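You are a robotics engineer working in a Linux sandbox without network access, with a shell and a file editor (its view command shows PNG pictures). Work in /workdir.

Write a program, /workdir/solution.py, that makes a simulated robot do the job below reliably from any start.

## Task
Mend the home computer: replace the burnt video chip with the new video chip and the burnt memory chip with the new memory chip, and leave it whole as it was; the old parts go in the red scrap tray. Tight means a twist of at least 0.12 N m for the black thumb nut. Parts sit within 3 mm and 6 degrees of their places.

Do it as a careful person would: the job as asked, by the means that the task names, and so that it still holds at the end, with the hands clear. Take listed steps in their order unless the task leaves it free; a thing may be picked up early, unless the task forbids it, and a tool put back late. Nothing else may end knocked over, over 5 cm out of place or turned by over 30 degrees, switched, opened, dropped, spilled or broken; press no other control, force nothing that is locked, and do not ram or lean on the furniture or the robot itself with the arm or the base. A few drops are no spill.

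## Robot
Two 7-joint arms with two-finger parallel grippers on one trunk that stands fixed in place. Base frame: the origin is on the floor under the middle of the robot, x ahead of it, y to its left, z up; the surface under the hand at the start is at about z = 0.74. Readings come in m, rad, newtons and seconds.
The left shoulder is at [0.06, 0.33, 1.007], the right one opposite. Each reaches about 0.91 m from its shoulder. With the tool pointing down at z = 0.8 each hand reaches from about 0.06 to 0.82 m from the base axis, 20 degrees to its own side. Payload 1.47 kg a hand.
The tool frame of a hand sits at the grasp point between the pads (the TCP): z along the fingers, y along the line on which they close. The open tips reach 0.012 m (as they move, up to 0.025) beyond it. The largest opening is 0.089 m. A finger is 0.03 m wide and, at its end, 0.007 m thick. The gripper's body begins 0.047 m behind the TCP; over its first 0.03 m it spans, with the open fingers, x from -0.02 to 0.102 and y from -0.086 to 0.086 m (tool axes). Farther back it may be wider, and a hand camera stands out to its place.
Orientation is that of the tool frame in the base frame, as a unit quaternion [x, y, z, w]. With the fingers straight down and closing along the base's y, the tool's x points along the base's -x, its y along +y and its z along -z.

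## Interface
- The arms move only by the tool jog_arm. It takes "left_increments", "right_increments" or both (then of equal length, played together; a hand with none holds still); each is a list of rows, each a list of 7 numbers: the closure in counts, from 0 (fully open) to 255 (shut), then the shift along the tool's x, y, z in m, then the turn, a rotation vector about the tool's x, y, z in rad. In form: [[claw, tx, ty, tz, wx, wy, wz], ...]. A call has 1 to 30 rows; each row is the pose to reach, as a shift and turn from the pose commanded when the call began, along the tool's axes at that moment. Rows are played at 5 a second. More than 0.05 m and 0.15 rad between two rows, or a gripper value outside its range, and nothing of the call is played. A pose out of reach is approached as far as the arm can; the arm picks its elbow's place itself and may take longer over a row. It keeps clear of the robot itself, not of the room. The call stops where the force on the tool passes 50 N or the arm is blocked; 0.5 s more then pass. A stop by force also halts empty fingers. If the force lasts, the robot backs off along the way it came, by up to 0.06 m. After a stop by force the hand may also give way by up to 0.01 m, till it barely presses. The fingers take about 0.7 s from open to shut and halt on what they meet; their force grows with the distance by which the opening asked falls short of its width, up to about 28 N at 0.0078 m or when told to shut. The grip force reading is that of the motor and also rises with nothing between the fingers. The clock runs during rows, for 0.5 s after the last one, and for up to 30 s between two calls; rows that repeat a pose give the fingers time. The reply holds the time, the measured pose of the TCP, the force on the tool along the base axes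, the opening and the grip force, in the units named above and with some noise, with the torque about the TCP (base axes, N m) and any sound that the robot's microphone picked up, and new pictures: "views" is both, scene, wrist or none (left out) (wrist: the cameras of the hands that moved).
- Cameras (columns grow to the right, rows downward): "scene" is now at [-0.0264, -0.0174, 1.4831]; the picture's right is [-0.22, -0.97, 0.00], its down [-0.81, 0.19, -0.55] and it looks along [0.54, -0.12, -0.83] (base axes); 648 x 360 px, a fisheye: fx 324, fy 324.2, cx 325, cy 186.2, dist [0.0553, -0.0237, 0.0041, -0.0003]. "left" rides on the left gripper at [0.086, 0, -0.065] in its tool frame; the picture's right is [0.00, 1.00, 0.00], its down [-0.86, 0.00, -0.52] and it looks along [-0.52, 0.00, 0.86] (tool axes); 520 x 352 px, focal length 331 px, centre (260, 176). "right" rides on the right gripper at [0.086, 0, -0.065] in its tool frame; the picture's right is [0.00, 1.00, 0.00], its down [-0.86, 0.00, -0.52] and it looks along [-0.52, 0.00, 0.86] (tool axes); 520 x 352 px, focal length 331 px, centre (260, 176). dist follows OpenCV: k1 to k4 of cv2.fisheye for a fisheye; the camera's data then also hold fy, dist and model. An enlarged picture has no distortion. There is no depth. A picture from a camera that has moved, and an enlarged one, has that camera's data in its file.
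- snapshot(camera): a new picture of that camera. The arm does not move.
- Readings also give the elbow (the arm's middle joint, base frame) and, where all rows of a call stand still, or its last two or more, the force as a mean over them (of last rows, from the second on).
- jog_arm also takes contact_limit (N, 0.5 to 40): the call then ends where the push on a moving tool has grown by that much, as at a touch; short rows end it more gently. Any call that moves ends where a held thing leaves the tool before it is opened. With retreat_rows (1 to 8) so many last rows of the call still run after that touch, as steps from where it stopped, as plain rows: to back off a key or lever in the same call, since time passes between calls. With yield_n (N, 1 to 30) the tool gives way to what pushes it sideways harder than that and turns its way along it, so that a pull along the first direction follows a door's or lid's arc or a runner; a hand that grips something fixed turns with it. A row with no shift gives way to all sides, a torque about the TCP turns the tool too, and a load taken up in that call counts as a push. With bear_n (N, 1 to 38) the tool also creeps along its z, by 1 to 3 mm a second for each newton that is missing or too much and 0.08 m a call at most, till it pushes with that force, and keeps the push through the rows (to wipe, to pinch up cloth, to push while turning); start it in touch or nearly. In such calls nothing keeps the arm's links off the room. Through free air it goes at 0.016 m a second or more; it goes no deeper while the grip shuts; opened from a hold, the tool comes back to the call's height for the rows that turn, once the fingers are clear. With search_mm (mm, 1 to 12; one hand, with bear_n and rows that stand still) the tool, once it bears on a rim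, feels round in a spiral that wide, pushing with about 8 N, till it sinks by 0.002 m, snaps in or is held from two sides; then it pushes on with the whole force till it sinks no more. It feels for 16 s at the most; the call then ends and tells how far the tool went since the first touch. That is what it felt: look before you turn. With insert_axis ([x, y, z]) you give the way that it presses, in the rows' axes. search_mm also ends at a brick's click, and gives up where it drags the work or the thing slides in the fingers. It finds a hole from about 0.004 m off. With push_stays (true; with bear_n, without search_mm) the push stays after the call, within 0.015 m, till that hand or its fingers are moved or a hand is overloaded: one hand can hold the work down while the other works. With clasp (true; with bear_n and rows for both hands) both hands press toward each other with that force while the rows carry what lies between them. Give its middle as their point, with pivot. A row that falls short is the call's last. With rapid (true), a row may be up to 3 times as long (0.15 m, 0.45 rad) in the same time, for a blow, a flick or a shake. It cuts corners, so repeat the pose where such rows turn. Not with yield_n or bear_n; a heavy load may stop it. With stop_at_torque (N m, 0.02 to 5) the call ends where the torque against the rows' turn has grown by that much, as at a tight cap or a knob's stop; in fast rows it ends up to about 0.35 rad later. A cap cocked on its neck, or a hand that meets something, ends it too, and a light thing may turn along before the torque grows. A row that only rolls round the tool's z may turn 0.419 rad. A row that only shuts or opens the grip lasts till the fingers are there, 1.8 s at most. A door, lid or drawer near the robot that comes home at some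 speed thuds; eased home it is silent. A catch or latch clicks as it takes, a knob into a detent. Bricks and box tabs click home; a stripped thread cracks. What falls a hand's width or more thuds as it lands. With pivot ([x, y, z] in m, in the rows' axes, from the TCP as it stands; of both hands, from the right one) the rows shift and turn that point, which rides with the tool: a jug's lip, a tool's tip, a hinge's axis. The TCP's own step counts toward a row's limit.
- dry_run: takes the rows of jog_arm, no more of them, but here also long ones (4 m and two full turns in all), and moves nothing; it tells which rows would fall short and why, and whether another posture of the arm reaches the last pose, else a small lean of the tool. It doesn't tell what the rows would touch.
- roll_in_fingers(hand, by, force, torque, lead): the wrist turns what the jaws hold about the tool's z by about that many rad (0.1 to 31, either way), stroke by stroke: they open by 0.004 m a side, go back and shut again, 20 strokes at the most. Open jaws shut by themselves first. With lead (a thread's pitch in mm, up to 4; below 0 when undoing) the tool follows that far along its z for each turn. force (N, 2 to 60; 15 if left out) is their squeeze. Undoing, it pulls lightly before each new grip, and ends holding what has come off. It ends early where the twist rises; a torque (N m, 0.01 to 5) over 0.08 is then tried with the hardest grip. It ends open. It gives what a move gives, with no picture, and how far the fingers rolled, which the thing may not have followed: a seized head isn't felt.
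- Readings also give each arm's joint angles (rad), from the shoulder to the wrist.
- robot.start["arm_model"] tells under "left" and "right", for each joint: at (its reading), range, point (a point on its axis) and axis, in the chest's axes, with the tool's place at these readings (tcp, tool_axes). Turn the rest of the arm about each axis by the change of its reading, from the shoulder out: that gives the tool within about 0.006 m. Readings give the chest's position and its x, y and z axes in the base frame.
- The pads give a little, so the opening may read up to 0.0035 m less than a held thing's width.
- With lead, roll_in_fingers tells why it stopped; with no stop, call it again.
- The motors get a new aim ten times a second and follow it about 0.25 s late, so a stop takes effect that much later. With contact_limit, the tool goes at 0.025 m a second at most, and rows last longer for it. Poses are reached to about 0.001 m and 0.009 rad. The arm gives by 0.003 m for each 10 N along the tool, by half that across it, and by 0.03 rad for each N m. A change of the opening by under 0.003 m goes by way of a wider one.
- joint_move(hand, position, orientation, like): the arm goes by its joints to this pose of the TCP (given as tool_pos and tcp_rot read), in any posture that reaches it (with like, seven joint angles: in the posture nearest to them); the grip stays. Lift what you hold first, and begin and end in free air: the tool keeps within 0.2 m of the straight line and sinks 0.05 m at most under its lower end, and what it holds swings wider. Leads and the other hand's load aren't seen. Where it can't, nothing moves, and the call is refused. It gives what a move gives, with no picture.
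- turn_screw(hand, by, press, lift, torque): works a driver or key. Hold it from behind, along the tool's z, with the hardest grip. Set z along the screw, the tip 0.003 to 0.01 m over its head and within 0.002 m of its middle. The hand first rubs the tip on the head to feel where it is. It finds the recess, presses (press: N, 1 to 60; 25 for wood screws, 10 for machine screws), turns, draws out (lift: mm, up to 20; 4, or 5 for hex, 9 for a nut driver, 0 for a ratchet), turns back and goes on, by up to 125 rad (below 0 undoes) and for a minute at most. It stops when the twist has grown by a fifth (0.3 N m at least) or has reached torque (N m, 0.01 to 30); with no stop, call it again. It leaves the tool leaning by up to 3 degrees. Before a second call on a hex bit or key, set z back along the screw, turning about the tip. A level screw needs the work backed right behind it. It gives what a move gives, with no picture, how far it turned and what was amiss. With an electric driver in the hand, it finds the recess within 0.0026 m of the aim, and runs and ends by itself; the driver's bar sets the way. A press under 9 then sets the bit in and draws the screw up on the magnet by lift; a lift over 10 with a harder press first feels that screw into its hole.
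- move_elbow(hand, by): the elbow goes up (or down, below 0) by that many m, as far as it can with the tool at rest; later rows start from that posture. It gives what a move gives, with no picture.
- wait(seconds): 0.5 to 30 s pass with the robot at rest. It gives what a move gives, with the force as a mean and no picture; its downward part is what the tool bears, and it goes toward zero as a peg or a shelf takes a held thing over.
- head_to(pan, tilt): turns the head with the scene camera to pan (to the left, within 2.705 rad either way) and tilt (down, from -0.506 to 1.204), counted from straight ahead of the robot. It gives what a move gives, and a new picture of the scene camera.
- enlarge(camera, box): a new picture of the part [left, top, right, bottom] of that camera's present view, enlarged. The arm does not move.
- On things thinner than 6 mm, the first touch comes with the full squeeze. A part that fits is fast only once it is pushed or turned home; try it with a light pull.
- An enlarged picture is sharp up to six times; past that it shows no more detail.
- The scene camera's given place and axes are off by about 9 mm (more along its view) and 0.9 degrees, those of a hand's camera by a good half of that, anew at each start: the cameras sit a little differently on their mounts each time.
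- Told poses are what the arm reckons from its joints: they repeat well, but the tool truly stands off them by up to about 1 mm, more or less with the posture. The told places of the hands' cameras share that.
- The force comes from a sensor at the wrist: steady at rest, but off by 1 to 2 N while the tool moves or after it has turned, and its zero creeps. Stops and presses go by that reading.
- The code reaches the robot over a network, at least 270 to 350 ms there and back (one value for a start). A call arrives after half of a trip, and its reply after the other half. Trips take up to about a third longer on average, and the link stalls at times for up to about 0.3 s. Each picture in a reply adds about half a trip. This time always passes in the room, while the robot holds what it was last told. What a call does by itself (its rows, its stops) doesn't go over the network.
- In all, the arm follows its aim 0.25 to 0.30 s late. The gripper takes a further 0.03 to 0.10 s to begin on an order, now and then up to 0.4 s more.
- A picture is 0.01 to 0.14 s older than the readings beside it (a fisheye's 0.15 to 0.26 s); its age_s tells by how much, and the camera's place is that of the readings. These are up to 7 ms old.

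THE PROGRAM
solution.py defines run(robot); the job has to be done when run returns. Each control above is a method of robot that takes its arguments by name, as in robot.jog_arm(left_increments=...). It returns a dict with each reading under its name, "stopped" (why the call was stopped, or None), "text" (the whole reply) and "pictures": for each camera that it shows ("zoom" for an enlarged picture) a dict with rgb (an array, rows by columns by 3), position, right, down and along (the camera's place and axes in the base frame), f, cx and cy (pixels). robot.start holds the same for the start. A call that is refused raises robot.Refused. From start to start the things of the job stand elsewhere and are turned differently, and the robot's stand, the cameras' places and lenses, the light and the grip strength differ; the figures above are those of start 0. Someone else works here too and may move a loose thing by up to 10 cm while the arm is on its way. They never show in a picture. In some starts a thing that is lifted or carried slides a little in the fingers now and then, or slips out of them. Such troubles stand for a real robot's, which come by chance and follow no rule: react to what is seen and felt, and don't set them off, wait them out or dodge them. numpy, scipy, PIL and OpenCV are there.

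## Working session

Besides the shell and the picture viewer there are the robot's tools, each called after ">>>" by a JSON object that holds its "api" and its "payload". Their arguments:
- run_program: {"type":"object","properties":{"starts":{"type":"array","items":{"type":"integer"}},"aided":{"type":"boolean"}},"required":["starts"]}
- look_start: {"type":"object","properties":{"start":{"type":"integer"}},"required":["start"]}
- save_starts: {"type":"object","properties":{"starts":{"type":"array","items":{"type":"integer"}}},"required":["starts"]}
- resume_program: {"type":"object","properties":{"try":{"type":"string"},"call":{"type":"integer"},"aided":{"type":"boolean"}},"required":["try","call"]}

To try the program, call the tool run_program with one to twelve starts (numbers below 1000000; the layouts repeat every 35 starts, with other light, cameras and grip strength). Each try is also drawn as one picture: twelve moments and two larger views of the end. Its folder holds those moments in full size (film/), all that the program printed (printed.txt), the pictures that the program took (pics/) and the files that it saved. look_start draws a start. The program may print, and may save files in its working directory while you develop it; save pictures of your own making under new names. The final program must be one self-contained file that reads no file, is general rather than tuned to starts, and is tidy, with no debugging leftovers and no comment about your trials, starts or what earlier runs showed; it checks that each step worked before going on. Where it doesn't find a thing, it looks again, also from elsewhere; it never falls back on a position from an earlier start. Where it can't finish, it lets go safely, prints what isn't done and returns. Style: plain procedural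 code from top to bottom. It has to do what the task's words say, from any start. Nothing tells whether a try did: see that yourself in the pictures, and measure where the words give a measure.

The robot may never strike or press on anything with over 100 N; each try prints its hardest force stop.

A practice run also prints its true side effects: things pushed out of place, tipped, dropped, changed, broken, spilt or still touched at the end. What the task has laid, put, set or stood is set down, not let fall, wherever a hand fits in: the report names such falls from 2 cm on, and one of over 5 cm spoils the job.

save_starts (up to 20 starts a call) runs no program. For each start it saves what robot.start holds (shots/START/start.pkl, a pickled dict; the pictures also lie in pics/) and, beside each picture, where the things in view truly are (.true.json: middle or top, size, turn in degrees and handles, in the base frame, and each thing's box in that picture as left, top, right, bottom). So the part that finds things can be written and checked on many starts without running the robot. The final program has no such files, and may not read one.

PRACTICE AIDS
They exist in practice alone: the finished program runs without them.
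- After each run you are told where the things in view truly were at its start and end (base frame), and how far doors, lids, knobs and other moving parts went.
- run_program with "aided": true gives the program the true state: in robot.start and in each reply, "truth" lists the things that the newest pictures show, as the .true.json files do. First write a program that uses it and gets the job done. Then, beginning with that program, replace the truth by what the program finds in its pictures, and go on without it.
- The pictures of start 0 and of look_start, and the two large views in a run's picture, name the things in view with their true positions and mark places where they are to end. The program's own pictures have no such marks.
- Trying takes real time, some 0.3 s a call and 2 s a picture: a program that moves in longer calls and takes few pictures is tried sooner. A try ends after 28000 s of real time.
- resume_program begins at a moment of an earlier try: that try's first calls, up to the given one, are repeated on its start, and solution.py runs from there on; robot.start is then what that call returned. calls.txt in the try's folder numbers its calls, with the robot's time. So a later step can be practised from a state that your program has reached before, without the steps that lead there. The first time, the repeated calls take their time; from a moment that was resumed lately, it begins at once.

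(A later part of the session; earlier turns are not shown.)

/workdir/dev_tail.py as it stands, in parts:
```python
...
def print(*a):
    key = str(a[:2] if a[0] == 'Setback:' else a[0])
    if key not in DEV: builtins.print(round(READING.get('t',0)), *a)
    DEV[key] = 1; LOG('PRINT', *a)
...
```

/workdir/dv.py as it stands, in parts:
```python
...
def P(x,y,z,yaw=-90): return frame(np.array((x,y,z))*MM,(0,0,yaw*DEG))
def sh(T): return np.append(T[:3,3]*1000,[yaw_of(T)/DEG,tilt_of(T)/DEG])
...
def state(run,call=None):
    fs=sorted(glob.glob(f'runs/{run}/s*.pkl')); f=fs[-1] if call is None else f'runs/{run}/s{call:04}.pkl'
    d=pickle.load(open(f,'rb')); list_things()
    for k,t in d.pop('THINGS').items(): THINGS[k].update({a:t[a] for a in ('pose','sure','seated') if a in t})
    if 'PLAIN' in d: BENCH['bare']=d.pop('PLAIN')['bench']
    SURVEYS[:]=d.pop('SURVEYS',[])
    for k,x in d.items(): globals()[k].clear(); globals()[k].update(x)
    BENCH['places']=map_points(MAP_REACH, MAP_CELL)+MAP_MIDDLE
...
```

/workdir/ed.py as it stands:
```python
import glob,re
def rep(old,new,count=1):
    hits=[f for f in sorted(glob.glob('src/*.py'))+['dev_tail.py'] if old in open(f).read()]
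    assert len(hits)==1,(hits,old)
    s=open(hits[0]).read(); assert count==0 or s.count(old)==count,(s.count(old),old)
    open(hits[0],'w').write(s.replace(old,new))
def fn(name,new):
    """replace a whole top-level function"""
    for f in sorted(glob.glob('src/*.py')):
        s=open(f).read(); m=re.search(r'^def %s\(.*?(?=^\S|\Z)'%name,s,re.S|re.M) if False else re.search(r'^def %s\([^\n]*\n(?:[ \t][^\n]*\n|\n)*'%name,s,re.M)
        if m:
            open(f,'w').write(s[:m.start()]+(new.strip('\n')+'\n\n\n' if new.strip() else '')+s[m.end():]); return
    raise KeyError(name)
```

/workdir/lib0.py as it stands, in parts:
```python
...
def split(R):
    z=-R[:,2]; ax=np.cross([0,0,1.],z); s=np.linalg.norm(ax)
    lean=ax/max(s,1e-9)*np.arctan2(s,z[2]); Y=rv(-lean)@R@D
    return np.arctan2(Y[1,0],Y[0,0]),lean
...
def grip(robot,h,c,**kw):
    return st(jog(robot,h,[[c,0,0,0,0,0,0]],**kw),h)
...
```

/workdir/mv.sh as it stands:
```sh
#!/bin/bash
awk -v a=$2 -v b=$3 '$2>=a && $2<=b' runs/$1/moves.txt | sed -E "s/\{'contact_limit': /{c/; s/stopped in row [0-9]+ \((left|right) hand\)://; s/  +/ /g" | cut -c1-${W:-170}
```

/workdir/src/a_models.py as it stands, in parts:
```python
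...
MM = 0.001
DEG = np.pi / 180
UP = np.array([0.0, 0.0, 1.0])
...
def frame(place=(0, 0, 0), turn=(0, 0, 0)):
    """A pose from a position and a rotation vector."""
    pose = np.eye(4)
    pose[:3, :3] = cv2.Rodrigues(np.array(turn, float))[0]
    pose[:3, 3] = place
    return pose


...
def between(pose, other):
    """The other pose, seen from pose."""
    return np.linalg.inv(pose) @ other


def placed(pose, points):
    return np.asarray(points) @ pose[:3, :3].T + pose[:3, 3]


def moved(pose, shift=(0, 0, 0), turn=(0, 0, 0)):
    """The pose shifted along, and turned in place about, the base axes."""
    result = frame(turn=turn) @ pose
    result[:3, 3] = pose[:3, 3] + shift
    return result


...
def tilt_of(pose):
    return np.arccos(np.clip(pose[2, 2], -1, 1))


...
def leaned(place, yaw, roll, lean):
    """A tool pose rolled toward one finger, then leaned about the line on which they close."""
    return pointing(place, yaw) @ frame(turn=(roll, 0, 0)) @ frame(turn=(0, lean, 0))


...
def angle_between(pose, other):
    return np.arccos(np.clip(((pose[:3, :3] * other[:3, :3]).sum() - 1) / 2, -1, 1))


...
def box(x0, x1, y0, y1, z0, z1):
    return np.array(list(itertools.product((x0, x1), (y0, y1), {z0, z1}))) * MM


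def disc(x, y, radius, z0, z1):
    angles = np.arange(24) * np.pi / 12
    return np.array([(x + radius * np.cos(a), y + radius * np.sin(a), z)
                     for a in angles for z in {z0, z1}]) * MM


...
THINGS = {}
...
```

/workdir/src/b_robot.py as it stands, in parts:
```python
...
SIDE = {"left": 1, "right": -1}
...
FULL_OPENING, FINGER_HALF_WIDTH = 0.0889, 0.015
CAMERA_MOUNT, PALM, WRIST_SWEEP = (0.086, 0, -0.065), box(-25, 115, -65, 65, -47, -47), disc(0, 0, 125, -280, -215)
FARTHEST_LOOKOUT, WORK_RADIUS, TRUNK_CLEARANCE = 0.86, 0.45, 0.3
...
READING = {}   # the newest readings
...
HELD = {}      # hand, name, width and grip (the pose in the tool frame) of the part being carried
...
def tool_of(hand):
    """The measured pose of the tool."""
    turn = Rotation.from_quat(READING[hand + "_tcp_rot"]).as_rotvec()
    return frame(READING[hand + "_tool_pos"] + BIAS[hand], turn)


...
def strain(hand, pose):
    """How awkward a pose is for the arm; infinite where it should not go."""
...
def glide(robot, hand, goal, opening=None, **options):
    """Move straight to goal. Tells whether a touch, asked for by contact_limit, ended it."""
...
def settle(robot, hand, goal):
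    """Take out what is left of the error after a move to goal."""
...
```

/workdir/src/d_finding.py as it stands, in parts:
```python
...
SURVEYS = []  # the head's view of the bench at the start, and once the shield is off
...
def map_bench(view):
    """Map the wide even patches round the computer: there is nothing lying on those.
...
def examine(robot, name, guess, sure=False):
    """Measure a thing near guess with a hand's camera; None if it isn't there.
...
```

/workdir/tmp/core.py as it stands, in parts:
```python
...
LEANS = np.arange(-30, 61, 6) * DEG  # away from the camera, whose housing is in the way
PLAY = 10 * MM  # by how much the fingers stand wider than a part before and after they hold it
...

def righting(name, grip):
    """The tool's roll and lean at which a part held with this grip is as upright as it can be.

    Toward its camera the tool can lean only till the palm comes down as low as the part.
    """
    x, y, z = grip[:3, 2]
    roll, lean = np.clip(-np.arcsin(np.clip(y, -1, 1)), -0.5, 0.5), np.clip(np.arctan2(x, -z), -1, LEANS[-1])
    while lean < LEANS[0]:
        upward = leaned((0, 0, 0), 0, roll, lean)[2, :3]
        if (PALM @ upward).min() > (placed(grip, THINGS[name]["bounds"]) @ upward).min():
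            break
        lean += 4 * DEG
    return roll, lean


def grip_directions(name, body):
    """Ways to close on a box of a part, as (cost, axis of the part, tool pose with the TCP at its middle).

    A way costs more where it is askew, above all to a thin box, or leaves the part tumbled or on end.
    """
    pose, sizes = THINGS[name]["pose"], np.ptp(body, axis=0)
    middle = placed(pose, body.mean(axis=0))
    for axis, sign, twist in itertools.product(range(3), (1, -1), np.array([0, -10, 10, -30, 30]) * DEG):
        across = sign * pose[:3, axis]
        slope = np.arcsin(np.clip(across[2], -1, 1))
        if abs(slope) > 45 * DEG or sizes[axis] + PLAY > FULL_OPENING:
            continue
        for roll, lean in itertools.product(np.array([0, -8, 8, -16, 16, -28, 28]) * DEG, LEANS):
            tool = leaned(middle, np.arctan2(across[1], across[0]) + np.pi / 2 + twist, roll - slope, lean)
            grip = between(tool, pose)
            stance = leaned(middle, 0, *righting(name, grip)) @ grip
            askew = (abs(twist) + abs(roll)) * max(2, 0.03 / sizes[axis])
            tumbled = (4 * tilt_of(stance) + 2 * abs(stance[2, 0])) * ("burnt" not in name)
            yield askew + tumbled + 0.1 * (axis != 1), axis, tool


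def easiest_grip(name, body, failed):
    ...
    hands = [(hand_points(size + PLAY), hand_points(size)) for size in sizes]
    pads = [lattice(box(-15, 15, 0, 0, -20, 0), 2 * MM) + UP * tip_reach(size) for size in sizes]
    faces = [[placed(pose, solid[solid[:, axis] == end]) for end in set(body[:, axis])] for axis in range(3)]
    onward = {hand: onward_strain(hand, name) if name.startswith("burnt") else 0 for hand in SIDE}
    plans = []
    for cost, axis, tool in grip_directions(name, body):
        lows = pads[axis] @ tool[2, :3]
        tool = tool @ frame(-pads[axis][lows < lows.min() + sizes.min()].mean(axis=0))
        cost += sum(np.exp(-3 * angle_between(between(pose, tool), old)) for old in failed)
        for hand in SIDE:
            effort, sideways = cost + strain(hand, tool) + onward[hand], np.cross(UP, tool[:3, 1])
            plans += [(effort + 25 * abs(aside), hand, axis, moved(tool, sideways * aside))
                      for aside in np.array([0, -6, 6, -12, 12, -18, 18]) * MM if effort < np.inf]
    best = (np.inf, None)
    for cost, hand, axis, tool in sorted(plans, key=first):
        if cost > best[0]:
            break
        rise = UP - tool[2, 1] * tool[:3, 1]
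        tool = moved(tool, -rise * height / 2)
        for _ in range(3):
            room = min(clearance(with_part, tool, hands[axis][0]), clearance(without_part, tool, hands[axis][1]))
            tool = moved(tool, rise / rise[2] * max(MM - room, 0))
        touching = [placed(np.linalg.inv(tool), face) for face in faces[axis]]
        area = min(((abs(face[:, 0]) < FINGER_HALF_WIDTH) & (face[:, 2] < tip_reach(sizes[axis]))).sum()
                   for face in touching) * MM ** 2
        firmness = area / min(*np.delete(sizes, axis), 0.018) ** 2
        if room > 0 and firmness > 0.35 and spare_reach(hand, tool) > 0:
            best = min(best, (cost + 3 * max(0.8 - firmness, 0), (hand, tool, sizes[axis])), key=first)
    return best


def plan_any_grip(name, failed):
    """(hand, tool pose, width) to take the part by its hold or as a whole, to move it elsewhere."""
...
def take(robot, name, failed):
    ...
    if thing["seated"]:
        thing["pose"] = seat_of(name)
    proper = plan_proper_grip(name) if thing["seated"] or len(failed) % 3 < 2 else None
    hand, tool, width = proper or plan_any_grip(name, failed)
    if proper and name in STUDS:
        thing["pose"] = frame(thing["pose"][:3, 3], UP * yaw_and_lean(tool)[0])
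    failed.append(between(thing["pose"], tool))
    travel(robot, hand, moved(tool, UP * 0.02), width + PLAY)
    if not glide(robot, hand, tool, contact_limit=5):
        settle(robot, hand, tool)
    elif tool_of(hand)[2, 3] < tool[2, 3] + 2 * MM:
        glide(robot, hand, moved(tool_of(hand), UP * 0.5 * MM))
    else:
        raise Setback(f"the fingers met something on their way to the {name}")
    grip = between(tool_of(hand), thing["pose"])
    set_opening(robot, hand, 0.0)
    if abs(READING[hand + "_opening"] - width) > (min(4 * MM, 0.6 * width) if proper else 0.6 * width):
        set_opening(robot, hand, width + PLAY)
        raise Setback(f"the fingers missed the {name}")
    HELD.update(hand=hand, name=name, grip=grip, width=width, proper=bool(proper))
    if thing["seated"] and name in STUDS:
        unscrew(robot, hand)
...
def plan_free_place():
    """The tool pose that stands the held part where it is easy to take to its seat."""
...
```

```bash
cd /workdir && cat > tmp/rs.py <<'E'
import glob,re,sys
for d in sorted(sum((glob.glob('runs/%s*'%p) for p in sys.argv[1:]),[])):
    try: L=open(d+'/log.txt').read().splitlines()
    except: continue
    st=None; out=[]
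    for l in L:
        if 'plan_any_grip new' in l: m=re.search(r'new (\w)\w+ chip.*t(-?[\d.]+)\) ([\d.]+)\]',l); pl=m.groups() if m else None
        if ' take new' in l: tk=1; op=l.split('op ')[1].split()[0]
        if 'set_down' in l: st=re.search(r't(-?[\d.]+)\)',l); st=st and st.group(1); rel=None
        if '>>>' in l and 'new' not in l: st=None
        m=re.search(r'examine(_pins)? new \w+ chip \(.*? t(-?[\d.]+)\).*-> (None|\(.*? t(-?[\d.]+)\))(.* t(\d+) z)?',l)
        if m and st and float(st)<-5:
            if rel is None: rel=float(m.group(2)); rel+=180*(rel<0)
            if m.group(6) or m.group(3)!='None':
                out.append('%s w%s lean%s>%s rel%.0f=>%s'%(pl[0],op[3:5],pl[1][1:3],st[1:3],rel,m.group(6) or ('seen'+m.group(4)))); st=None
    if out: print(d[5:], ' | '.join(out))
E
python3 tmp/rs.py 02 03
```

```text
  File "/workdir/tmp/rs.py", line 15, in <module>
    out.append('%s w%s lean%s>%s rel%.0f=>%s'%(pl[0],op[3:5],pl[1][1:3],st[1:3],rel,m.group(6) or ('seen'+m.group(4)))); st=None
                                               ^^
NameError: name 'pl' is not defined. Did you mean: 'l'?
```

```bash
cd /workdir && sed -i "s/    st=None; out=\[\]/    st=None; out=[]; pl=('?','???'); op='?????'/; s/pl=m.groups() if m else None/pl=m.groups() if m else ('?','???')/" tmp/rs.py && python3 tmp/rs.py 01 02 03
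```

```text
012_start12 ? w?? lean??>35 rel0=>0 | v w50 lean12>12 rel0=>0 | v w14 lean12>42 rel0=>0
013_start11 ? w?? lean??>27 rel0=>24
013_start15 ? w?? lean??>28 rel0=>0 | v w16 lean36>35 rel0=>0 | v w14 lean36>42 rel0=>0
013_start19 ? w?? lean??>7. rel0=>0
013_start2 ? w?? lean??>13 rel0=>24
013_start20 ? w?? lean??>13 rel0=>0
013_start21 ? w?? lean??>42 rel0=>0 | v w16 lean24>24 rel0=>0 | v w14 lean24>20 rel0=>0 | m w35 lean12>11 rel0=>0
013_start23 ? w?? lean??>20 rel0=>0 | v w16 lean6.>5. rel0=>0
016_start0 ? w?? lean??>35 rel0=>0 | m w36 lean54>48 rel0=>0
016_start10 ? w?? lean??>13 rel0=>22 | v w17 lean30>38 rel0=>0 | v w14 lean30>41 rel0=>0
016_start11 ? w?? lean??>27 rel0=>24 | v w50 lean16>8. rel0=>0 | v w13 lean16>34 rel0=>0
016_start14 ? w?? lean??>14 rel0=>0 | ? w13 lean??>28 rel0=>0
016_start19 ? w?? lean??>6. rel0=>0 | v w50 lean48>47 rel0=>0
016_start2 ? w?? lean??>14 rel0=>24 | v w14 lean30>27 rel0=>0 | m w35 lean6.>6. rel0=>0
016_start20 ? w?? lean??>14 rel0=>0 | v w16 lean42>42 rel0=>0 | v w14 lean42>21 rel0=>0
016_start23 ? w?? lean??>20 rel0=>0 | v w16 lean6.>6. rel0=>0 | v w13 lean6.>28 rel0=>0
016_start3 v w50 lean18>12 rel0=>0 | v w13 lean18>14 rel0=>0
016_start33 ? w?? lean??>27 rel0=>0 | m w16 lean48>47 rel0=>0
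016_start5 ? w14 lean??>35 rel0=>0
016_start9 ? w?? lean??>7. rel0=>32 | v w50 lean36>60 rel0=>0 | v w14 lean36>35 rel0=>0
019_start0 ? w?? lean??>14 rel0=>0 | ? w16 lean??>28 rel0=>19 | m w16 lean38>54 rel0=>0
019_start10 ? w?? lean??>21 rel0=>22 | v w17 lean30>38 rel0=>0 | v w16 lean30>28 rel0=>0
019_start19 ? w?? lean??>7. rel0=>0 | v w50 lean48>47 rel0=>0 | v w16 lean48>7. rel0=>0
019_start33 ? w?? lean??>28 rel0=>0 | ? w16 lean??>35 rel0=>0 | m w16 lean48>48 rel0=>0
019_start36 ? w?? lean??>28 rel0=>0 | ? w16 lean??>35 rel0=>0
019_start41 v w50 lean24>23 rel0=>0 | m w16 lean13>16 rel0=>0
019_start47 ? w?? lean??>35 rel0=>0 | v w50 lean12>11 rel0=>0 | v w16 lean12>28 rel0=>0 | m w16 lean6.>14 rel0=>0
019_start56 ? w?? lean??>21 rel0=>0 | v w15 lean30>30 rel0=>0 | v w15 lean30>28 rel0=>0 | m w35 lean12>12 rel0=>0
019_start64 ? w?? lean??>14 rel0=>0 | ? w15 lean??>35 rel0=>0
019_start67 ? w?? lean??>21 rel0=>0 | ? w16 lean??>14 rel0=>0
020_start37 ? w?? lean??>14 rel0=>24 | v w16 lean18>60 rel102=>180 | v w50 lean30>60 rel89=>180 | v w50 lean30>60 rel90=>180 | v w50 lean60>29 rel91=>180 | v w50 lean30>60 rel90=>180 | v w13 lean60>14 rel0=>0 | m w35 lean6.>6. rel0=>0 | m w35 lean0.>19 rel0=>0
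020_start39 ? w?? lean??>14 rel0=>0 | v w49 lean18>60 rel102=>180 | v w50 lean30>60 rel90=>90 | v w50 lean12>60 rel0=>0 | v w16 lean12>21 rel0=>0
020_start42 ? w?? lean??>35 rel0=>0 | v w15 lean18>17 rel0=>0 | v w15 lean18>28 rel0=>0
020_start43 ? w?? lean??>7. rel0=>0 | v w50 lean30>60 rel90=>180 | v w50 lean30>60 rel90=>180 | v w50 lean30>60 rel90=>180 | v w50 lean30>60 rel90=>180 | v w50 lean30>60 rel90=>180 | v w50 lean30>60 rel90=>180 | v w50 lean30>60 rel90=>90 | v w50 lean3.>60 rel0=>0
020_start44 ? w?? lean??>7. rel0=>seen-55.1 | v w50 lean30>59 rel0=>0 | v w16 lean30>7. rel0=>0
020_start46 ? w?? lean??>42 rel0=>24 | v w51 lean12>11 rel0=>0 | v w16 lean12>28 rel0=>0 | m w33 lean18>60 rel102=>180 | m w35 lean30>60 rel91=>180 | m w35 lean30>60 rel90=>90 | m w35 lean30>60 rel0=>0
020_start48 ? w?? lean??>7. rel0=>0 | ? w16 lean??>28 rel0=>22 | m w16 lean30>52 rel0=>0 | m w35 lean30>60 rel90=>180 | m w35 lean60>29 rel91=>180 | m w35 lean30>60 rel90=>180 | m w35 lean60>29 rel90=>90 | m w36 lean30>60 rel0=>180 | m w35 lean30>60 rel90=>90 | m w36 lean30>60 rel0=>180 | m w35 lean30>60 rel90=>180 | m w35 lean30>60 rel90=>90 | m w36 lean30>60 rel0=>180 | m w35 lean60>29 rel91=>90 | m w36 lean30>57 rel0=>180 | m w35 lean30>60 rel90=>90 | m w35 lean24>60 rel0=>180 | m w35 lean30>60 rel90=>180 | m w35 lean30>60 rel90=>180 | m w35 lean30>60 rel90=>180 | m w35 lean30>60 rel90=>180 | m w35 lean30>60 rel90=>90 | m w36 lean30>60 rel0=>180 | m w35 lean30>60 rel90=>90 | m w36 lean30>60 rel0=>180 | m w35 lean30>60 rel90=>180
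020_start49 ? w?? lean??>14 rel0=>0 | ? w16 lean??>14 rel0=>0
020_start50 ? w?? lean??>28 rel0=>0
020_start51 v w16 lean6.>28 rel0=>0
023_start104 v w50 lean48>47 rel0=>seen0.0 | v w15 lean48>7. rel0=>seen0.0
023_start114 ? w?? lean??>7. rel0=>seen31.2 | v w50 lean30>60 rel0=>seen0.0 | v w16 lean30>7. rel0=>seen0.0
023_start116 ? w?? lean??>28 rel0=>seen23.7 | v w50 lean42>33 rel105=>seen-0.0 | v w50 lean30>60 rel90=>seen0.0 | v w50 lean30>60 rel90=>seen-0.0 | v w50 lean30>60 rel90=>seen0.0 | v w50 lean30>60 rel91=>seen105.1 | v w50 lean30>60 rel0=>seen0.0 | v w16 lean30>35 rel0=>seen0.0
023_start120 ? w?? lean??>28 rel0=>seen0.0 | v w16 lean42>41 rel0=>seen0.0 | v w16 lean30>30 rel0=>seen0.0 | v w14 lean30>42 rel0=>seen0.0
023_start123 ? w?? lean??>21 rel0=>seen0.0 | v w16 lean0.>14 rel0=>seen0.0 | m w37 lean6.>6. rel0=>seen0.0
023_start125 ? w?? lean??>14 rel0=>seen0.0 | v w15 lean36>35 rel0=>seen0.0 | v w15 lean36>21 rel0=>seen0.0
023_start127 ? w?? lean??>28 rel0=>seen0.0 | ? w15 lean??>35 rel0=>seen0.0 | m w15 lean12>12 rel0=>seen0.0
023_start132 ? w?? lean??>7. rel0=>seen0.0 | ? w16 lean??>7. rel0=>seen0.0
023_start133 ? w?? lean??>42 rel0=>seen0.0 | v w16 lean36>36 rel0=>seen0.0 | v w16 lean36>35 rel0=>seen0.0 | m w35 lean6.>6. rel0=>seen0.0
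023_start135 ? w?? lean??>14 rel0=>seen0.0 | ? w15 lean??>21 rel0=>seen0.0
023_start136 v w16 lean30>30 rel0=>seen0.0 | v w50 lean48>29 rel102=>seen0.0 | v w50 lean30>60 rel90=>seen102.3 | v w50 lean12>60 rel0=>seen0.0 | v w50 lean30>60 rel90=>seen90.1 | v w51 lean30>60 rel0=>seen0.0 | v w16 lean30>7. rel0=>seen0.0
030_start140 ? w?? lean??>14 rel0=>seen0.0 | ? w16 lean??>28 rel0=>seen20.8 | m w36 lean43>34 rel0=>seen0.0
030_start141 ? w?? lean??>28 rel0=>seen0.0 | ? w15 lean??>35 rel0=>seen0.0
030_start142 ? w?? lean??>14 rel0=>seen23.4 | v w16 lean24>14 rel0=>seen0.0 | m w35 lean6.>6. rel0=>seen0.0
030_start143 v w50 lean6.>25 rel0=>seen0.0 | v w16 lean6.>7. rel0=>seen0.0
030_start144 ? w?? lean??>14 rel0=>seen0.0 | ? w16 lean??>21 rel0=>seen0.0
030_start146 v w50 lean18>17 rel0=>seen0.0 | m w16 lean18>17 rel0=>seen0.0
030_start147 ? w?? lean??>21 rel0=>seen0.0 | v w16 lean18>18 rel0=>seen0.0 | v w16 lean18>28 rel0=>seen0.0
030_start148 ? w?? lean??>7. rel0=>seen0.0 | ? w15 lean??>7. rel0=>seen31.1 | m w35 lean1.>31 rel0=>seen0.0
030_start150 ? w?? lean??>21 rel0=>seen19.9 | v w17 lean30>38 rel0=>seen0.0 | v w16 lean30>28 rel0=>seen0.0
030_start152 ? w?? lean??>35 rel0=>seen0.0 | v w50 lean18>18 rel0=>seen0.0 | v w16 lean18>28 rel0=>seen0.0
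030_start153 ? w?? lean??>7. rel0=>seen0.0 | ? w16 lean??>14 rel0=>seen23.1 | m w16 lean30>52 rel0=>seen0.0
031_start151 ? w?? lean??>28 rel0=>seen12.1 | v w52 lean6.>6. rel0=>seen0.0 | v w16 lean6.>35 rel0=>seen0.0
031_start154 ? w?? lean??>14 rel0=>seen0.0 | ? w15 lean??>14 rel0=>seen0.0
031_start156 ? w?? lean??>21 rel0=>seen0.0 | v w16 lean6.>6. rel0=>seen0.0 | v w16 lean6.>35 rel0=>seen0.0
031_start159 ? w?? lean??>7. rel0=>seen0.0 | v w50 lean48>47 rel0=>seen0.0 | v w16 lean48>7. rel0=>seen0.0
031_start161 ? w?? lean??>21 rel0=>seen0.0 | v w16 lean30>29 rel0=>seen0.0 | v w16 lean30>21 rel0=>seen0.0 | m w35 lean24>23 rel0=>seen0.0
031_start163 ? w?? lean??>14 rel0=>seen0.0 | v w16 lean6.>5. rel0=>seen0.0 | v w16 lean6.>21 rel0=>seen0.0
031_start169 ? w?? lean??>14 rel0=>seen0.0 | ? w16 lean??>35 rel0=>seen0.0
031_start172 ? w?? lean??>21 rel0=>seen0.0 | ? w16 lean??>14 rel0=>seen0.0
031_start173 ? w?? lean??>28 rel0=>seen0.0 | ? w15 lean??>35 rel0=>seen0.0 | m w16 lean48>48 rel0=>seen0.0
032_start102 v w50 lean0.>20 rel0=>0 | v w16 lean0.>21 rel0=>0 | m w33 lean.0>37 rel142=>180 | m w35 lean30>60 rel89=>90 | m w35 lean30>60 rel0=>0
032_start70 ? w?? lean??>14 rel0=>0 | v w50 lean0.>60 rel89=>90 | v w51 lean30>60 rel0=>0
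032_start71 ? w?? lean??>35 rel0=>0 | v w51 lean30>60 rel90=>180 | v w50 lean30>60 rel90=>90 | v w51 lean12>60 rel0=>180 | v w50 lean30>60 rel90=>90 | v w51 lean30>60 rel0=>0 | v w16 lean.0>28 rel0=>0
032_start72 ? w?? lean??>14 rel0=>24 | v w15 lean24>28 rel0=>0 | m w35 lean6.>6. rel0=>0
032_start73 v w50 lean60>29 rel91=>180 | v w50 lean30>60 rel90=>180 | v w50 lean60>29 rel91=>90 | v w51 lean30>60 rel0=>0
032_start75 v w50 lean0.>23 rel0=>0
032_start76 v w16 lean60>37 rel83=>0
032_start78 ? w?? lean??>7. rel0=>0 | v w16 lean24>24 rel0=>0 | v w16 lean24>7. rel0=>32 | m w35 lean6.>25 rel0=>0 | m w35 lean24>60 rel96=>180 | m w35 lean30>60 rel89=>90 | m w36 lean30>60 rel0=>180 | m w35 lean60>29 rel91=>180 | m w35 lean30>60 rel90=>180 | m w35 lean60>29 rel91=>90 | m w36 lean30>58 rel0=>0
032_start81 ? w?? lean??>28 rel0=>24 | v w50 lean42>29 rel109=>180 | v w50 lean60>29 rel90=>180 | v w50 lean60>29 rel91=>180 | v w50 lean30>60 rel90=>180 | v w50 lean30>60 rel90=>180 | v w50 lean30>60 rel90=>180
032_start86 ? w?? lean??>21 rel0=>0 | v w16 lean6.>5. rel0=>0 | v w16 lean6.>49 rel0=>0
032_start89 v w50 lean24>60 rel96=>180 | v w50 lean30>60 rel90=>180 | v w50 lean30>60 rel90=>90 | v w51 lean30>60 rel0=>180 | v w50 lean30>60 rel90=>90 | v w50 lean30>60 rel90=>180 | v w50 lean24>60 rel96=>180 | v w50 lean24>60 rel96=>180 | v w50 lean24>60 rel96=>180 | v w50 lean24>60 rel96=>180 | v w50 lean24>60 rel96=>180 | v w50 lean24>60 rel96=>180 | v w50 lean30>60 rel90=>180 | v w50 lean30>60 rel90=>180 | v w50 lean60>29 rel91=>90 | v w51 lean30>56 rel0=>180 | v w50 lean60>29 rel91=>180 | v w50 lean30>60 rel90=>90
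032_start99 ? w?? lean??>14 rel0=>0 | ? w16 lean??>35 rel0=>0 | m w35 lean60>29 rel91=>90
```

```bash
cd /workdir && W=230 ./mv.sh 032_start81 755 762; W=230 ./mv.sh 032_start81 895 902;  W=230 ./mv.sh 032_start81 950 954; W=230 ./mv.sh 032_start81 1316 1323; sed -n 1,95p src/a_models.py; cat x_tumble.py
```

```text
337 757.7 l 11 80 (775.6 181.0 826.9 y-7.5 t-53.8) F [-0.2, 0.9, -0.1] Mz -0.12 op 0.0608 0.0 j -0.1 0.9 0.6 1.6 0.8 -0.6 -1.1 
338 759.7 l 1 80 (776.8 182.4 786.9 y-7.3 t-53.8) F [-0.1, 0.7, -0.7] Mz -0.1 op 0.0608 0.0 j -0.1 1.1 0.6 1.6 0.7 -0.6 -1.0 
339 761.5 l 1 80 {c5} (777.0 182.5 776.7 y-7.3 t-53.7) F [1.2, -0.5, 0.9] Mz 0.06 op 0.0608 0.1 j -0.1 1.1 0.6 1.6 0.7 -0.6 -1.0 TOUCH
394 895.2 l 20 80 (448.1 -40.3 828.5 y-104.8 t-19.8) F [1.8, 0.9, -0.2] Mz -0.04 op 0.0608 0.0 j 1.7 0.5 -0.9 2.2 0.2 0.5 -1.1 
395 898.1 l 10 80 (451.7 -40.5 828.6 y-178.6 t-29.9) F [0.2, -0.3, 0.2] Mz 0.02 op 0.0608 0.1 j 1.7 0.5 -0.9 2.3 -0.3 0.3 -1.9 
396 899.2 l 1 80 (452.3 -40.5 787.2 y-178.5 t-29.9) F [-0.1, -0.6, 0.0] Mz 0.06 op 0.0608 0.0 j 1.6 0.6 -0.8 2.3 -0.2 0.2 -1.9 
397 901.0 l 1 80 {c5} (451.9 -41.0 774.1 y-178.5 t-29.9) F [-0.2, -0.1, 0.7] Mz 0.02 op 0.0608 0.3 j 1.6 0.6 -0.8 2.3 -0.2 0.2 -1.9 TOUCH
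416 951.0 l 9 80 (456.1 -40.3 823.1 y1.1 t-30.3) F [1.9, -0.2, 0.7] Mz -0.04 op 0.0608 0.0 j 1.1 0.9 -0.7 1.3 0.8 1.6 0.3 
417 952.2 l 1 80 (456.3 -39.8 787.6 y1.2 t-30.3) F [1.6, -0.3, 0.3] Mz -0.03 op 0.0608 0.1 j 1.1 1.0 -0.8 1.4 0.8 1.6 0.2 
418 953.9 l 1 80 {c5} (455.4 -40.3 776.7 y1.2 t-30.3) F [0.2, 0.1, -0.3] Mz 0.0 op 0.0608 0.1 j 1.1 1.0 -0.7 1.4 0.8 1.6 0.2 TOUCH
570 1316.2 l 1 80 (459.9 -43.0 789.0 y-1.3 t-29.8) F [1.5, -0.6, 0.2] Mz -0.04 op 0.0608 0.1 j 1.0 0.9 -0.6 1.3 0.7 1.5 0.3 
571 1318.5 l 1 80 {c5} (459.6 -43.1 769.6 y-1.3 t-29.9) F [0.3, -0.2, 0.3] Mz 0.0 op 0.0608 0.1 j 1.0 0.9 -0.5 1.3 0.7 1.5 0.3 TOUCH
572 1319.5 l 1 80 (459.4 -44.6 769.8 y-1.3 t-29.9) F [-0.3, 0.2, 0.3] Mz 0.02 op 0.0608 0.1 j 1.0 0.9 -0.5 1.3 0.7 1.5 0.3 
573 1321.3 l 1 255 (459.6 -44.7 770.3 y-1.3 t-29.9) F [0.0, 0.2, 0.1] Mz 0.03 op 0.0504 27.6 j 1.0 0.9 -0.5 1.3 0.7 1.5 0.3 
574 1323.0 l 1 255 {c20} (460.1 -44.1 784.2 y-1.3 t-29.8) F [0.2, -0.1, -0.1] Mz -0.01 op 0.0504 27.1 j 1.0 0.9 -0.5 1.3 0.7 1.5 0.3 
"""Mend the home computer: swap its burnt video and memory chips and close it again.

Poses are 4 x 4 matrices. A part's frame lies in the middle of its foot, with x along
its long side and z up. The computer's frame lies on the bench, under the middle of
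its shield. Shapes are written in mm; everything else is in m, rad and N.
"""
import itertools

import cv2
import numpy as np
from scipy.spatial.transform import Rotation

MM = 0.001
DEG = np.pi / 180
UP = np.array([0.0, 0.0, 1.0])


# ---------------------------------------------------------------- geometry

def first(entry):
    return entry[0]


def frame(place=(0, 0, 0), turn=(0, 0, 0)):
    """A pose from a position and a rotation vector."""
    pose = np.eye(4)
    pose[:3, :3] = cv2.Rodrigues(np.array(turn, float))[0]
    pose[:3, 3] = place
    return pose


def turn_of(pose):
    return Rotation.from_matrix(pose[:3, :3]).as_rotvec()


def between(pose, other):
    """The other pose, seen from pose."""
    return np.linalg.inv(pose) @ other


def placed(pose, points):
    return np.asarray(points) @ pose[:3, :3].T + pose[:3, 3]


def moved(pose, shift=(0, 0, 0), turn=(0, 0, 0)):
    """The pose shifted along, and turned in place about, the base axes."""
    result = frame(turn=turn) @ pose
    result[:3, 3] = pose[:3, 3] + shift
    return result


def at_height(pose, z):
    return moved(pose, UP * (z - pose[2, 3]))


def yaw_of(pose):
    return np.arctan2(pose[1, 0], pose[0, 0])


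def tilt_of(pose):
    return np.arccos(np.clip(pose[2, 2], -1, 1))


def levelled(pose, limit=6 * DEG):
    """The pose set upright if it nearly is so."""
    return frame(pose[:3, 3], UP * yaw_of(pose)) if tilt_of(pose) < limit else pose


def apart(pose, other):
    """The level distance between two poses."""
    return np.linalg.norm(pose[:2, 3] - other[:2, 3])


def wrapped(angle):
    return (angle + np.pi) % (2 * np.pi) - np.pi


def pointing(place, yaw, lean=(0, 0, 0)):
    """A tool pose with the fingers down and the camera toward yaw, then leaned over."""
    return frame(place, lean) @ frame(turn=UP * yaw) @ frame(turn=(np.pi, 0, 0))


def yaw_and_lean(pose):
    """The yaw and the lean from which pointing() makes this tool pose."""
    axis = np.array([pose[1, 2], -pose[0, 2], 0])
    lean = axis * np.arccos(np.clip(-pose[2, 2], -1, 1)) / (np.linalg.norm(axis) + 1e-12)
    return yaw_of(frame(turn=-lean) @ pose), lean


def leaned(place, yaw, roll, lean):
    """A tool pose rolled toward one finger, then leaned about the line on which they close."""
    return pointing(place, yaw) @ frame(turn=(roll, 0, 0)) @ frame(turn=(0, lean, 0))


def swung(pose, pivot, angle):

def _run(robot):
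    global locate
    wake_up(robot)
    attempt(robot, get_bearings)
    for name in (*STUDS, 'shield', 'heat sink', 'clock board', 'new video chip', 'new memory chip'):
        attempt(robot, take_off, name, [])
    def locate(robot, name):
        th = THINGS[name]; hand = hand_for(th['pose'])
        for turn, back in ((0, 0), (60, 0.03)):
            hover(robot, hand, name, th['pose'], usual_yaw(hand) + SIDE[hand] * turn * DEG, back)
            v = look(robot, hand, name, th['pose'], 0.03)
        ts = [t for t in READING['truth'] if ('thumb nut' if 'nut' in name else name) in t['name'] and 'centre' in t and 'goal' not in t['name']]
        t = min(ts, key=lambda t: np.linalg.norm(t['centre'] - th['pose'][:3, 3]))
        p = th['pose']; k = np.argmax(abs(p[2, :3])); a = p[:3, k] * np.sign(p[2, k]); w = np.cross(a, UP)
        p = moved(p, turn=w / (np.linalg.norm(w) + 1e-9) * np.arccos(min(a[2], 1)))
        th['pose'] = moved(p, t['centre'] - placed(p, th['bounds'].mean(axis=0)))
        LOG('TUMBLE', name, v['n'], SH(th['pose']), t)
        return th['pose']
    THINGS['chip pad']['sure'] = THINGS['scrap tray']['sure'] = True
    for name in ('new video chip', 'heat sink', 'near nut', 'clock board', 'new memory chip'):
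        try:
            locate(robot, name)
            THINGS[name]['pose'] = THINGS[name]['pose'] @ frame(UP * THINGS[name]['top'], (np.pi, 0, 0))
            if 'clock' in name: THINGS[name]['hold'] = box(-10, 14, -12, 12, 0, 8); THINGS[name]['shapes'] = [(p * [1, 1, -1] + UP * 0.015, c, t) for p, c, t in THINGS[name]['shapes']]
            for k in range(2):
                take(robot, name, []); put_aside(robot)
            locate(robot, name)
        except Setback as e:
            print('Setback:', e); let_go(robot)
```

```bash
cd /workdir && cp -r src keep/src_032 && cat > tmp/e6.py <<'E'
from ed import *
fn('righting','''def righting(name, grip):
    """The tool's roll and lean at which a part held with this grip is as upright as it can be.

    Toward its camera the tool can lean only till the housing comes down as low as the part.
    """
    x, y, z = grip[:3, 2]
    roll, lean = np.clip(-np.arcsin(np.clip(y, -1, 1)), -0.5, 0.5), np.clip(np.arctan2(x, -z), -0.9, LEANS[-1])
    while lean < LEANS[0]:
        upward = leaned((0, 0, 0), 0, roll, lean)[2, :3]
        if (CAMERA_EDGE @ upward).min() > (placed(grip, THINGS[name]["bounds"]) @ upward).min():
            break
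        lean += 2 * DEG
    return roll, lean


def tumbled(name, grip):
    """How badly a part that is still needed would lie, if set down as upright as this grip allows.

    A chip is best turned over its end: from there it tips onto its pins, while from its side it falls back.
    """
    stance = leaned((0, 0, 0), 0, *righting(name, grip)) @ grip
    return (4 * tilt_of(stance) + 2 * abs(stance[2, int("chip" in name)])) * ("burnt" not in name)
''')
fn('grip_directions','''def grip_directions(name, body):
    """Ways to close on a box of a part, as (cost, axis of the part, tool pose with the TCP at its middle).

    A way costs more where it is askew, above all to a thin box.
    """
    pose, sizes = THINGS[name]["pose"], np.ptp(body, axis=0)
    middle = placed(pose, body.mean(axis=0))
    for axis, sign, twist in itertools.product(range(3), (1, -1), np.array([0, -10, 10, -30, 30]) * DEG):
        across = sign * pose[:3, axis]
        slope = np.arcsin(np.clip(across[2], -1, 1))
        if abs(slope) > 45 * DEG or sizes[axis] + PLAY > FULL_OPENING:
            continue
        for roll, lean in itertools.product(np.array([0, -8, 8, -16, 16, -28, 28]) * DEG, LEANS):
            tool = leaned(middle, np.arctan2(across[1], across[0]) + np.pi / 2 + twist, roll - slope, lean)
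            yield (abs(twist) + abs(roll)) * max(2, 0.03 / sizes[axis]) + 0.1 * (axis != 1), axis, tool
''')
rep('''        cost += sum(np.exp(-3 * angle_between(between(pose, tool), old)) for old in failed)
        for hand in SIDE:
            effort, sideways = cost + strain(hand, tool) + onward[hand], np.cross(UP, tool[:3, 1])
            plans += [(effort + 25 * abs(aside), hand, axis, moved(tool, sideways * aside))
                      for aside in np.array([0, -6, 6, -12, 12, -18, 18]) * MM if effort < np.inf]
    best = (np.inf, None)
    for cost, hand, axis, tool in sorted(plans, key=first):
        if cost > best[0]:
            break
''','''        cost += sum(np.exp(-3 * angle_between(between(pose, tool), old)) for old in failed)
        at_best = tumbled(name, moved(between(tool, pose), UP * THINGS[name]["radius"]))
        for hand in SIDE:
            effort, sideways = cost + strain(hand, tool) + onward[hand], np.cross(UP, tool[:3, 1])
            plans += [(effort + 25 * abs(aside) + at_best, at_best, hand, axis, moved(tool, sideways * aside))
                      for aside in np.array([0, -6, 6, -12, 12, -18, 18]) * MM if effort < np.inf]
    best = (np.inf, None)
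    for cost, at_best, hand, axis, tool in sorted(plans, key=first):
        if cost > best[0]:
            break
''')
rep('''            best = min(best, (cost + 3 * max(0.8 - firmness, 0), (hand, tool, sizes[axis])), key=first)''','''            cost += 3 * max(0.8 - firmness, 0) + tumbled(name, between(tool, pose)) - at_best
            best = min(best, (cost, (hand, tool, sizes[axis])), key=first)''')
rep('''CAMERA_MOUNT, PALM, WRIST_SWEEP = (0.086, 0, -0.065), box(-25, 115, -65, 65, -47, -47), disc(0, 0, 125, -280, -215)''','''CAMERA_MOUNT, CAMERA_EDGE = (0.086, 0, -0.065), box(102, 102, -86, 86, -47, -47)
WRIST_SWEEP = disc(0, 0, 125, -280, -215)''')
rep('''    if not glide(robot, hand, tool, contact_limit=5):
        settle(robot, hand, tool)
    elif tool_of(hand)[2, 3] < tool[2, 3] + 2 * MM:
        glide(robot, hand, moved(tool_of(hand), UP * 0.5 * MM))
    else:
        raise''','''    for force in (5, 5, 7):
        if not glide(robot, hand, tool, contact_limit=force):
            settle(robot, hand, tool)
            break
        if tool_of(hand)[2, 3] < tool[2, 3] + 2 * MM:
            glide(robot, hand, moved(tool_of(hand), UP * 0.5 * MM))
            break
    else:
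        raise''')
E
PYTHONPATH=. python3 tmp/e6.py; grep -n "tumbled" src/d_finding.py; cat > tmp/q6.py <<'E'
exec(open('dv.py').read())
run='032_start81'
state(run,397); map_bench(SURVEYS[0])
for name in ('new video chip','new memory chip'):
  for x,y,yaw in ((455,-41,90),(455,-41,0),(455,-41,45),(777,182,83),(760,182,0),(600,300,60)):
    HELD.clear(); THINGS['new video chip']['pose']=None
    THINGS[name]['pose']=P(x,y,749,yaw)@frame(turn=(np.pi,0,0))
    t=time.time()
    try: hand,tool,w=plan_any_grip(name,[])
    except Setback as e: print(e); continue
    g=between(tool,THINGS[name]['pose']); r=righting(name,g); st=leaned((0,0,0),0,*r)@g
    HELD.update(hand=hand,name=name,grip=g,width=w,proper=False); READING[hand+'_opening']=w
    try: f=plan_free_place(); low=placed(f@g,THINGS[name]['bounds'])[:,2].min()
    except Setback as e: f=frame(); low=0
    print(name[4],x,y,yaw,hand,sh(tool),w,'grip',g[:3,3]*1000,'right',np.array(r)/DEG,'tilt %.0f'%(tilt_of(st)/DEG),'%.1fs'%(time.time()-t),sh(f),'%.4f'%low)
E
python3 tmp/q6.py
```

```text
91:def candidates(views, name, tumbled):
97:        spots = [entry for stance in (stances(name, middle) if tumbled else [middle])
99:        if tumbled and name.endswith("chip"):
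177:    The shield has no hole in one corner, and a tumbled heat sink shows its seams. Where nothing
v 455 -41 90 left [455.   -24.19 766.49 -90.   120.  ] 0.016 grip [-6.74  0.   23.3 ] right [  0.   -43.57] tilt 76 1.6s [ 508.     70.33  776.54 -120.    136.43] 0.7395
v 455 -41 0 left [438.19 -41.   766.49   0.   120.  ] 0.016 grip [-6.74 -0.   23.3 ] right [ -0.   -43.57] tilt 76 1.6s [475.66 132.38 776.54  90.   136.43] 0.7395
v 455 -41 45 left [457.28 -38.72 770.14  45.   150.  ] 0.016 grip [ 7.78  0.   19.92] right [-0. 60.] tilt 90 1.5s [505.66 132.71 768.72 -90.   120.  ] 0.7400
v 777 182 83 left [776.43 192.79 766.49 -87.   120.  ] 0.016 grip [-9.74 -0.   18.1 ] right [  0.   -41.57] tilt 78 1.2s [ 508.81   71.72  772.56 -120.    138.43] 0.7395
v 760 182 0 left [761.45 182.   770.03   0.   144.  ] 0.016 grip [-13.54   0.    16.17] right [ -0.   -39.57] tilt 104 1.4s [ 508.11   70.52  770.78 -120.    140.43] 0.7400
no grip reaches the new video chip
m 455 -41 90 left [455.   -30.19 766.49 -90.   120.  ] 0.016 grip [-9.74  0.   18.1 ] right [  0.   -37.57] tilt 82 1.6s [ 498.04   73.96  768.85 -120.    142.43] 0.7426
m 455 -41 0 left [451.78 -41.   770.14 180.   150.  ] 0.016 grip [ 7.78 -0.   19.92] right [ 0. 60.] tilt 90 1.5s [496.83 101.48 765.42  60.   120.  ] 0.7442
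m 455 -41 45 left [457.28 -38.72 770.14  45.   150.  ] 0.016 grip [ 7.78  0.   19.92] right [-0. 60.] tilt 90 1.5s [479.65 134.52 765.42 -90.   120.  ] 0.7442
m 777 182 83 left [776.43 192.79 767.43 -87.   120.  ] 0.016 grip [-10.56  -0.    18.58] right [  0.   -37.57] tilt 82 1.4s [ 497.57   73.14  768.85 -120.    142.43] 0.7416
m 760 182 0 left [766.13 182.   769.61   0.   138.  ] 0.016 grip [-18.34   0.    11.21] right [ -0.   -33.57] tilt 104 1.5s [ 496.73   86.5   769.   -120.    146.43] 0.7501
no grip reaches the new memory chip
```

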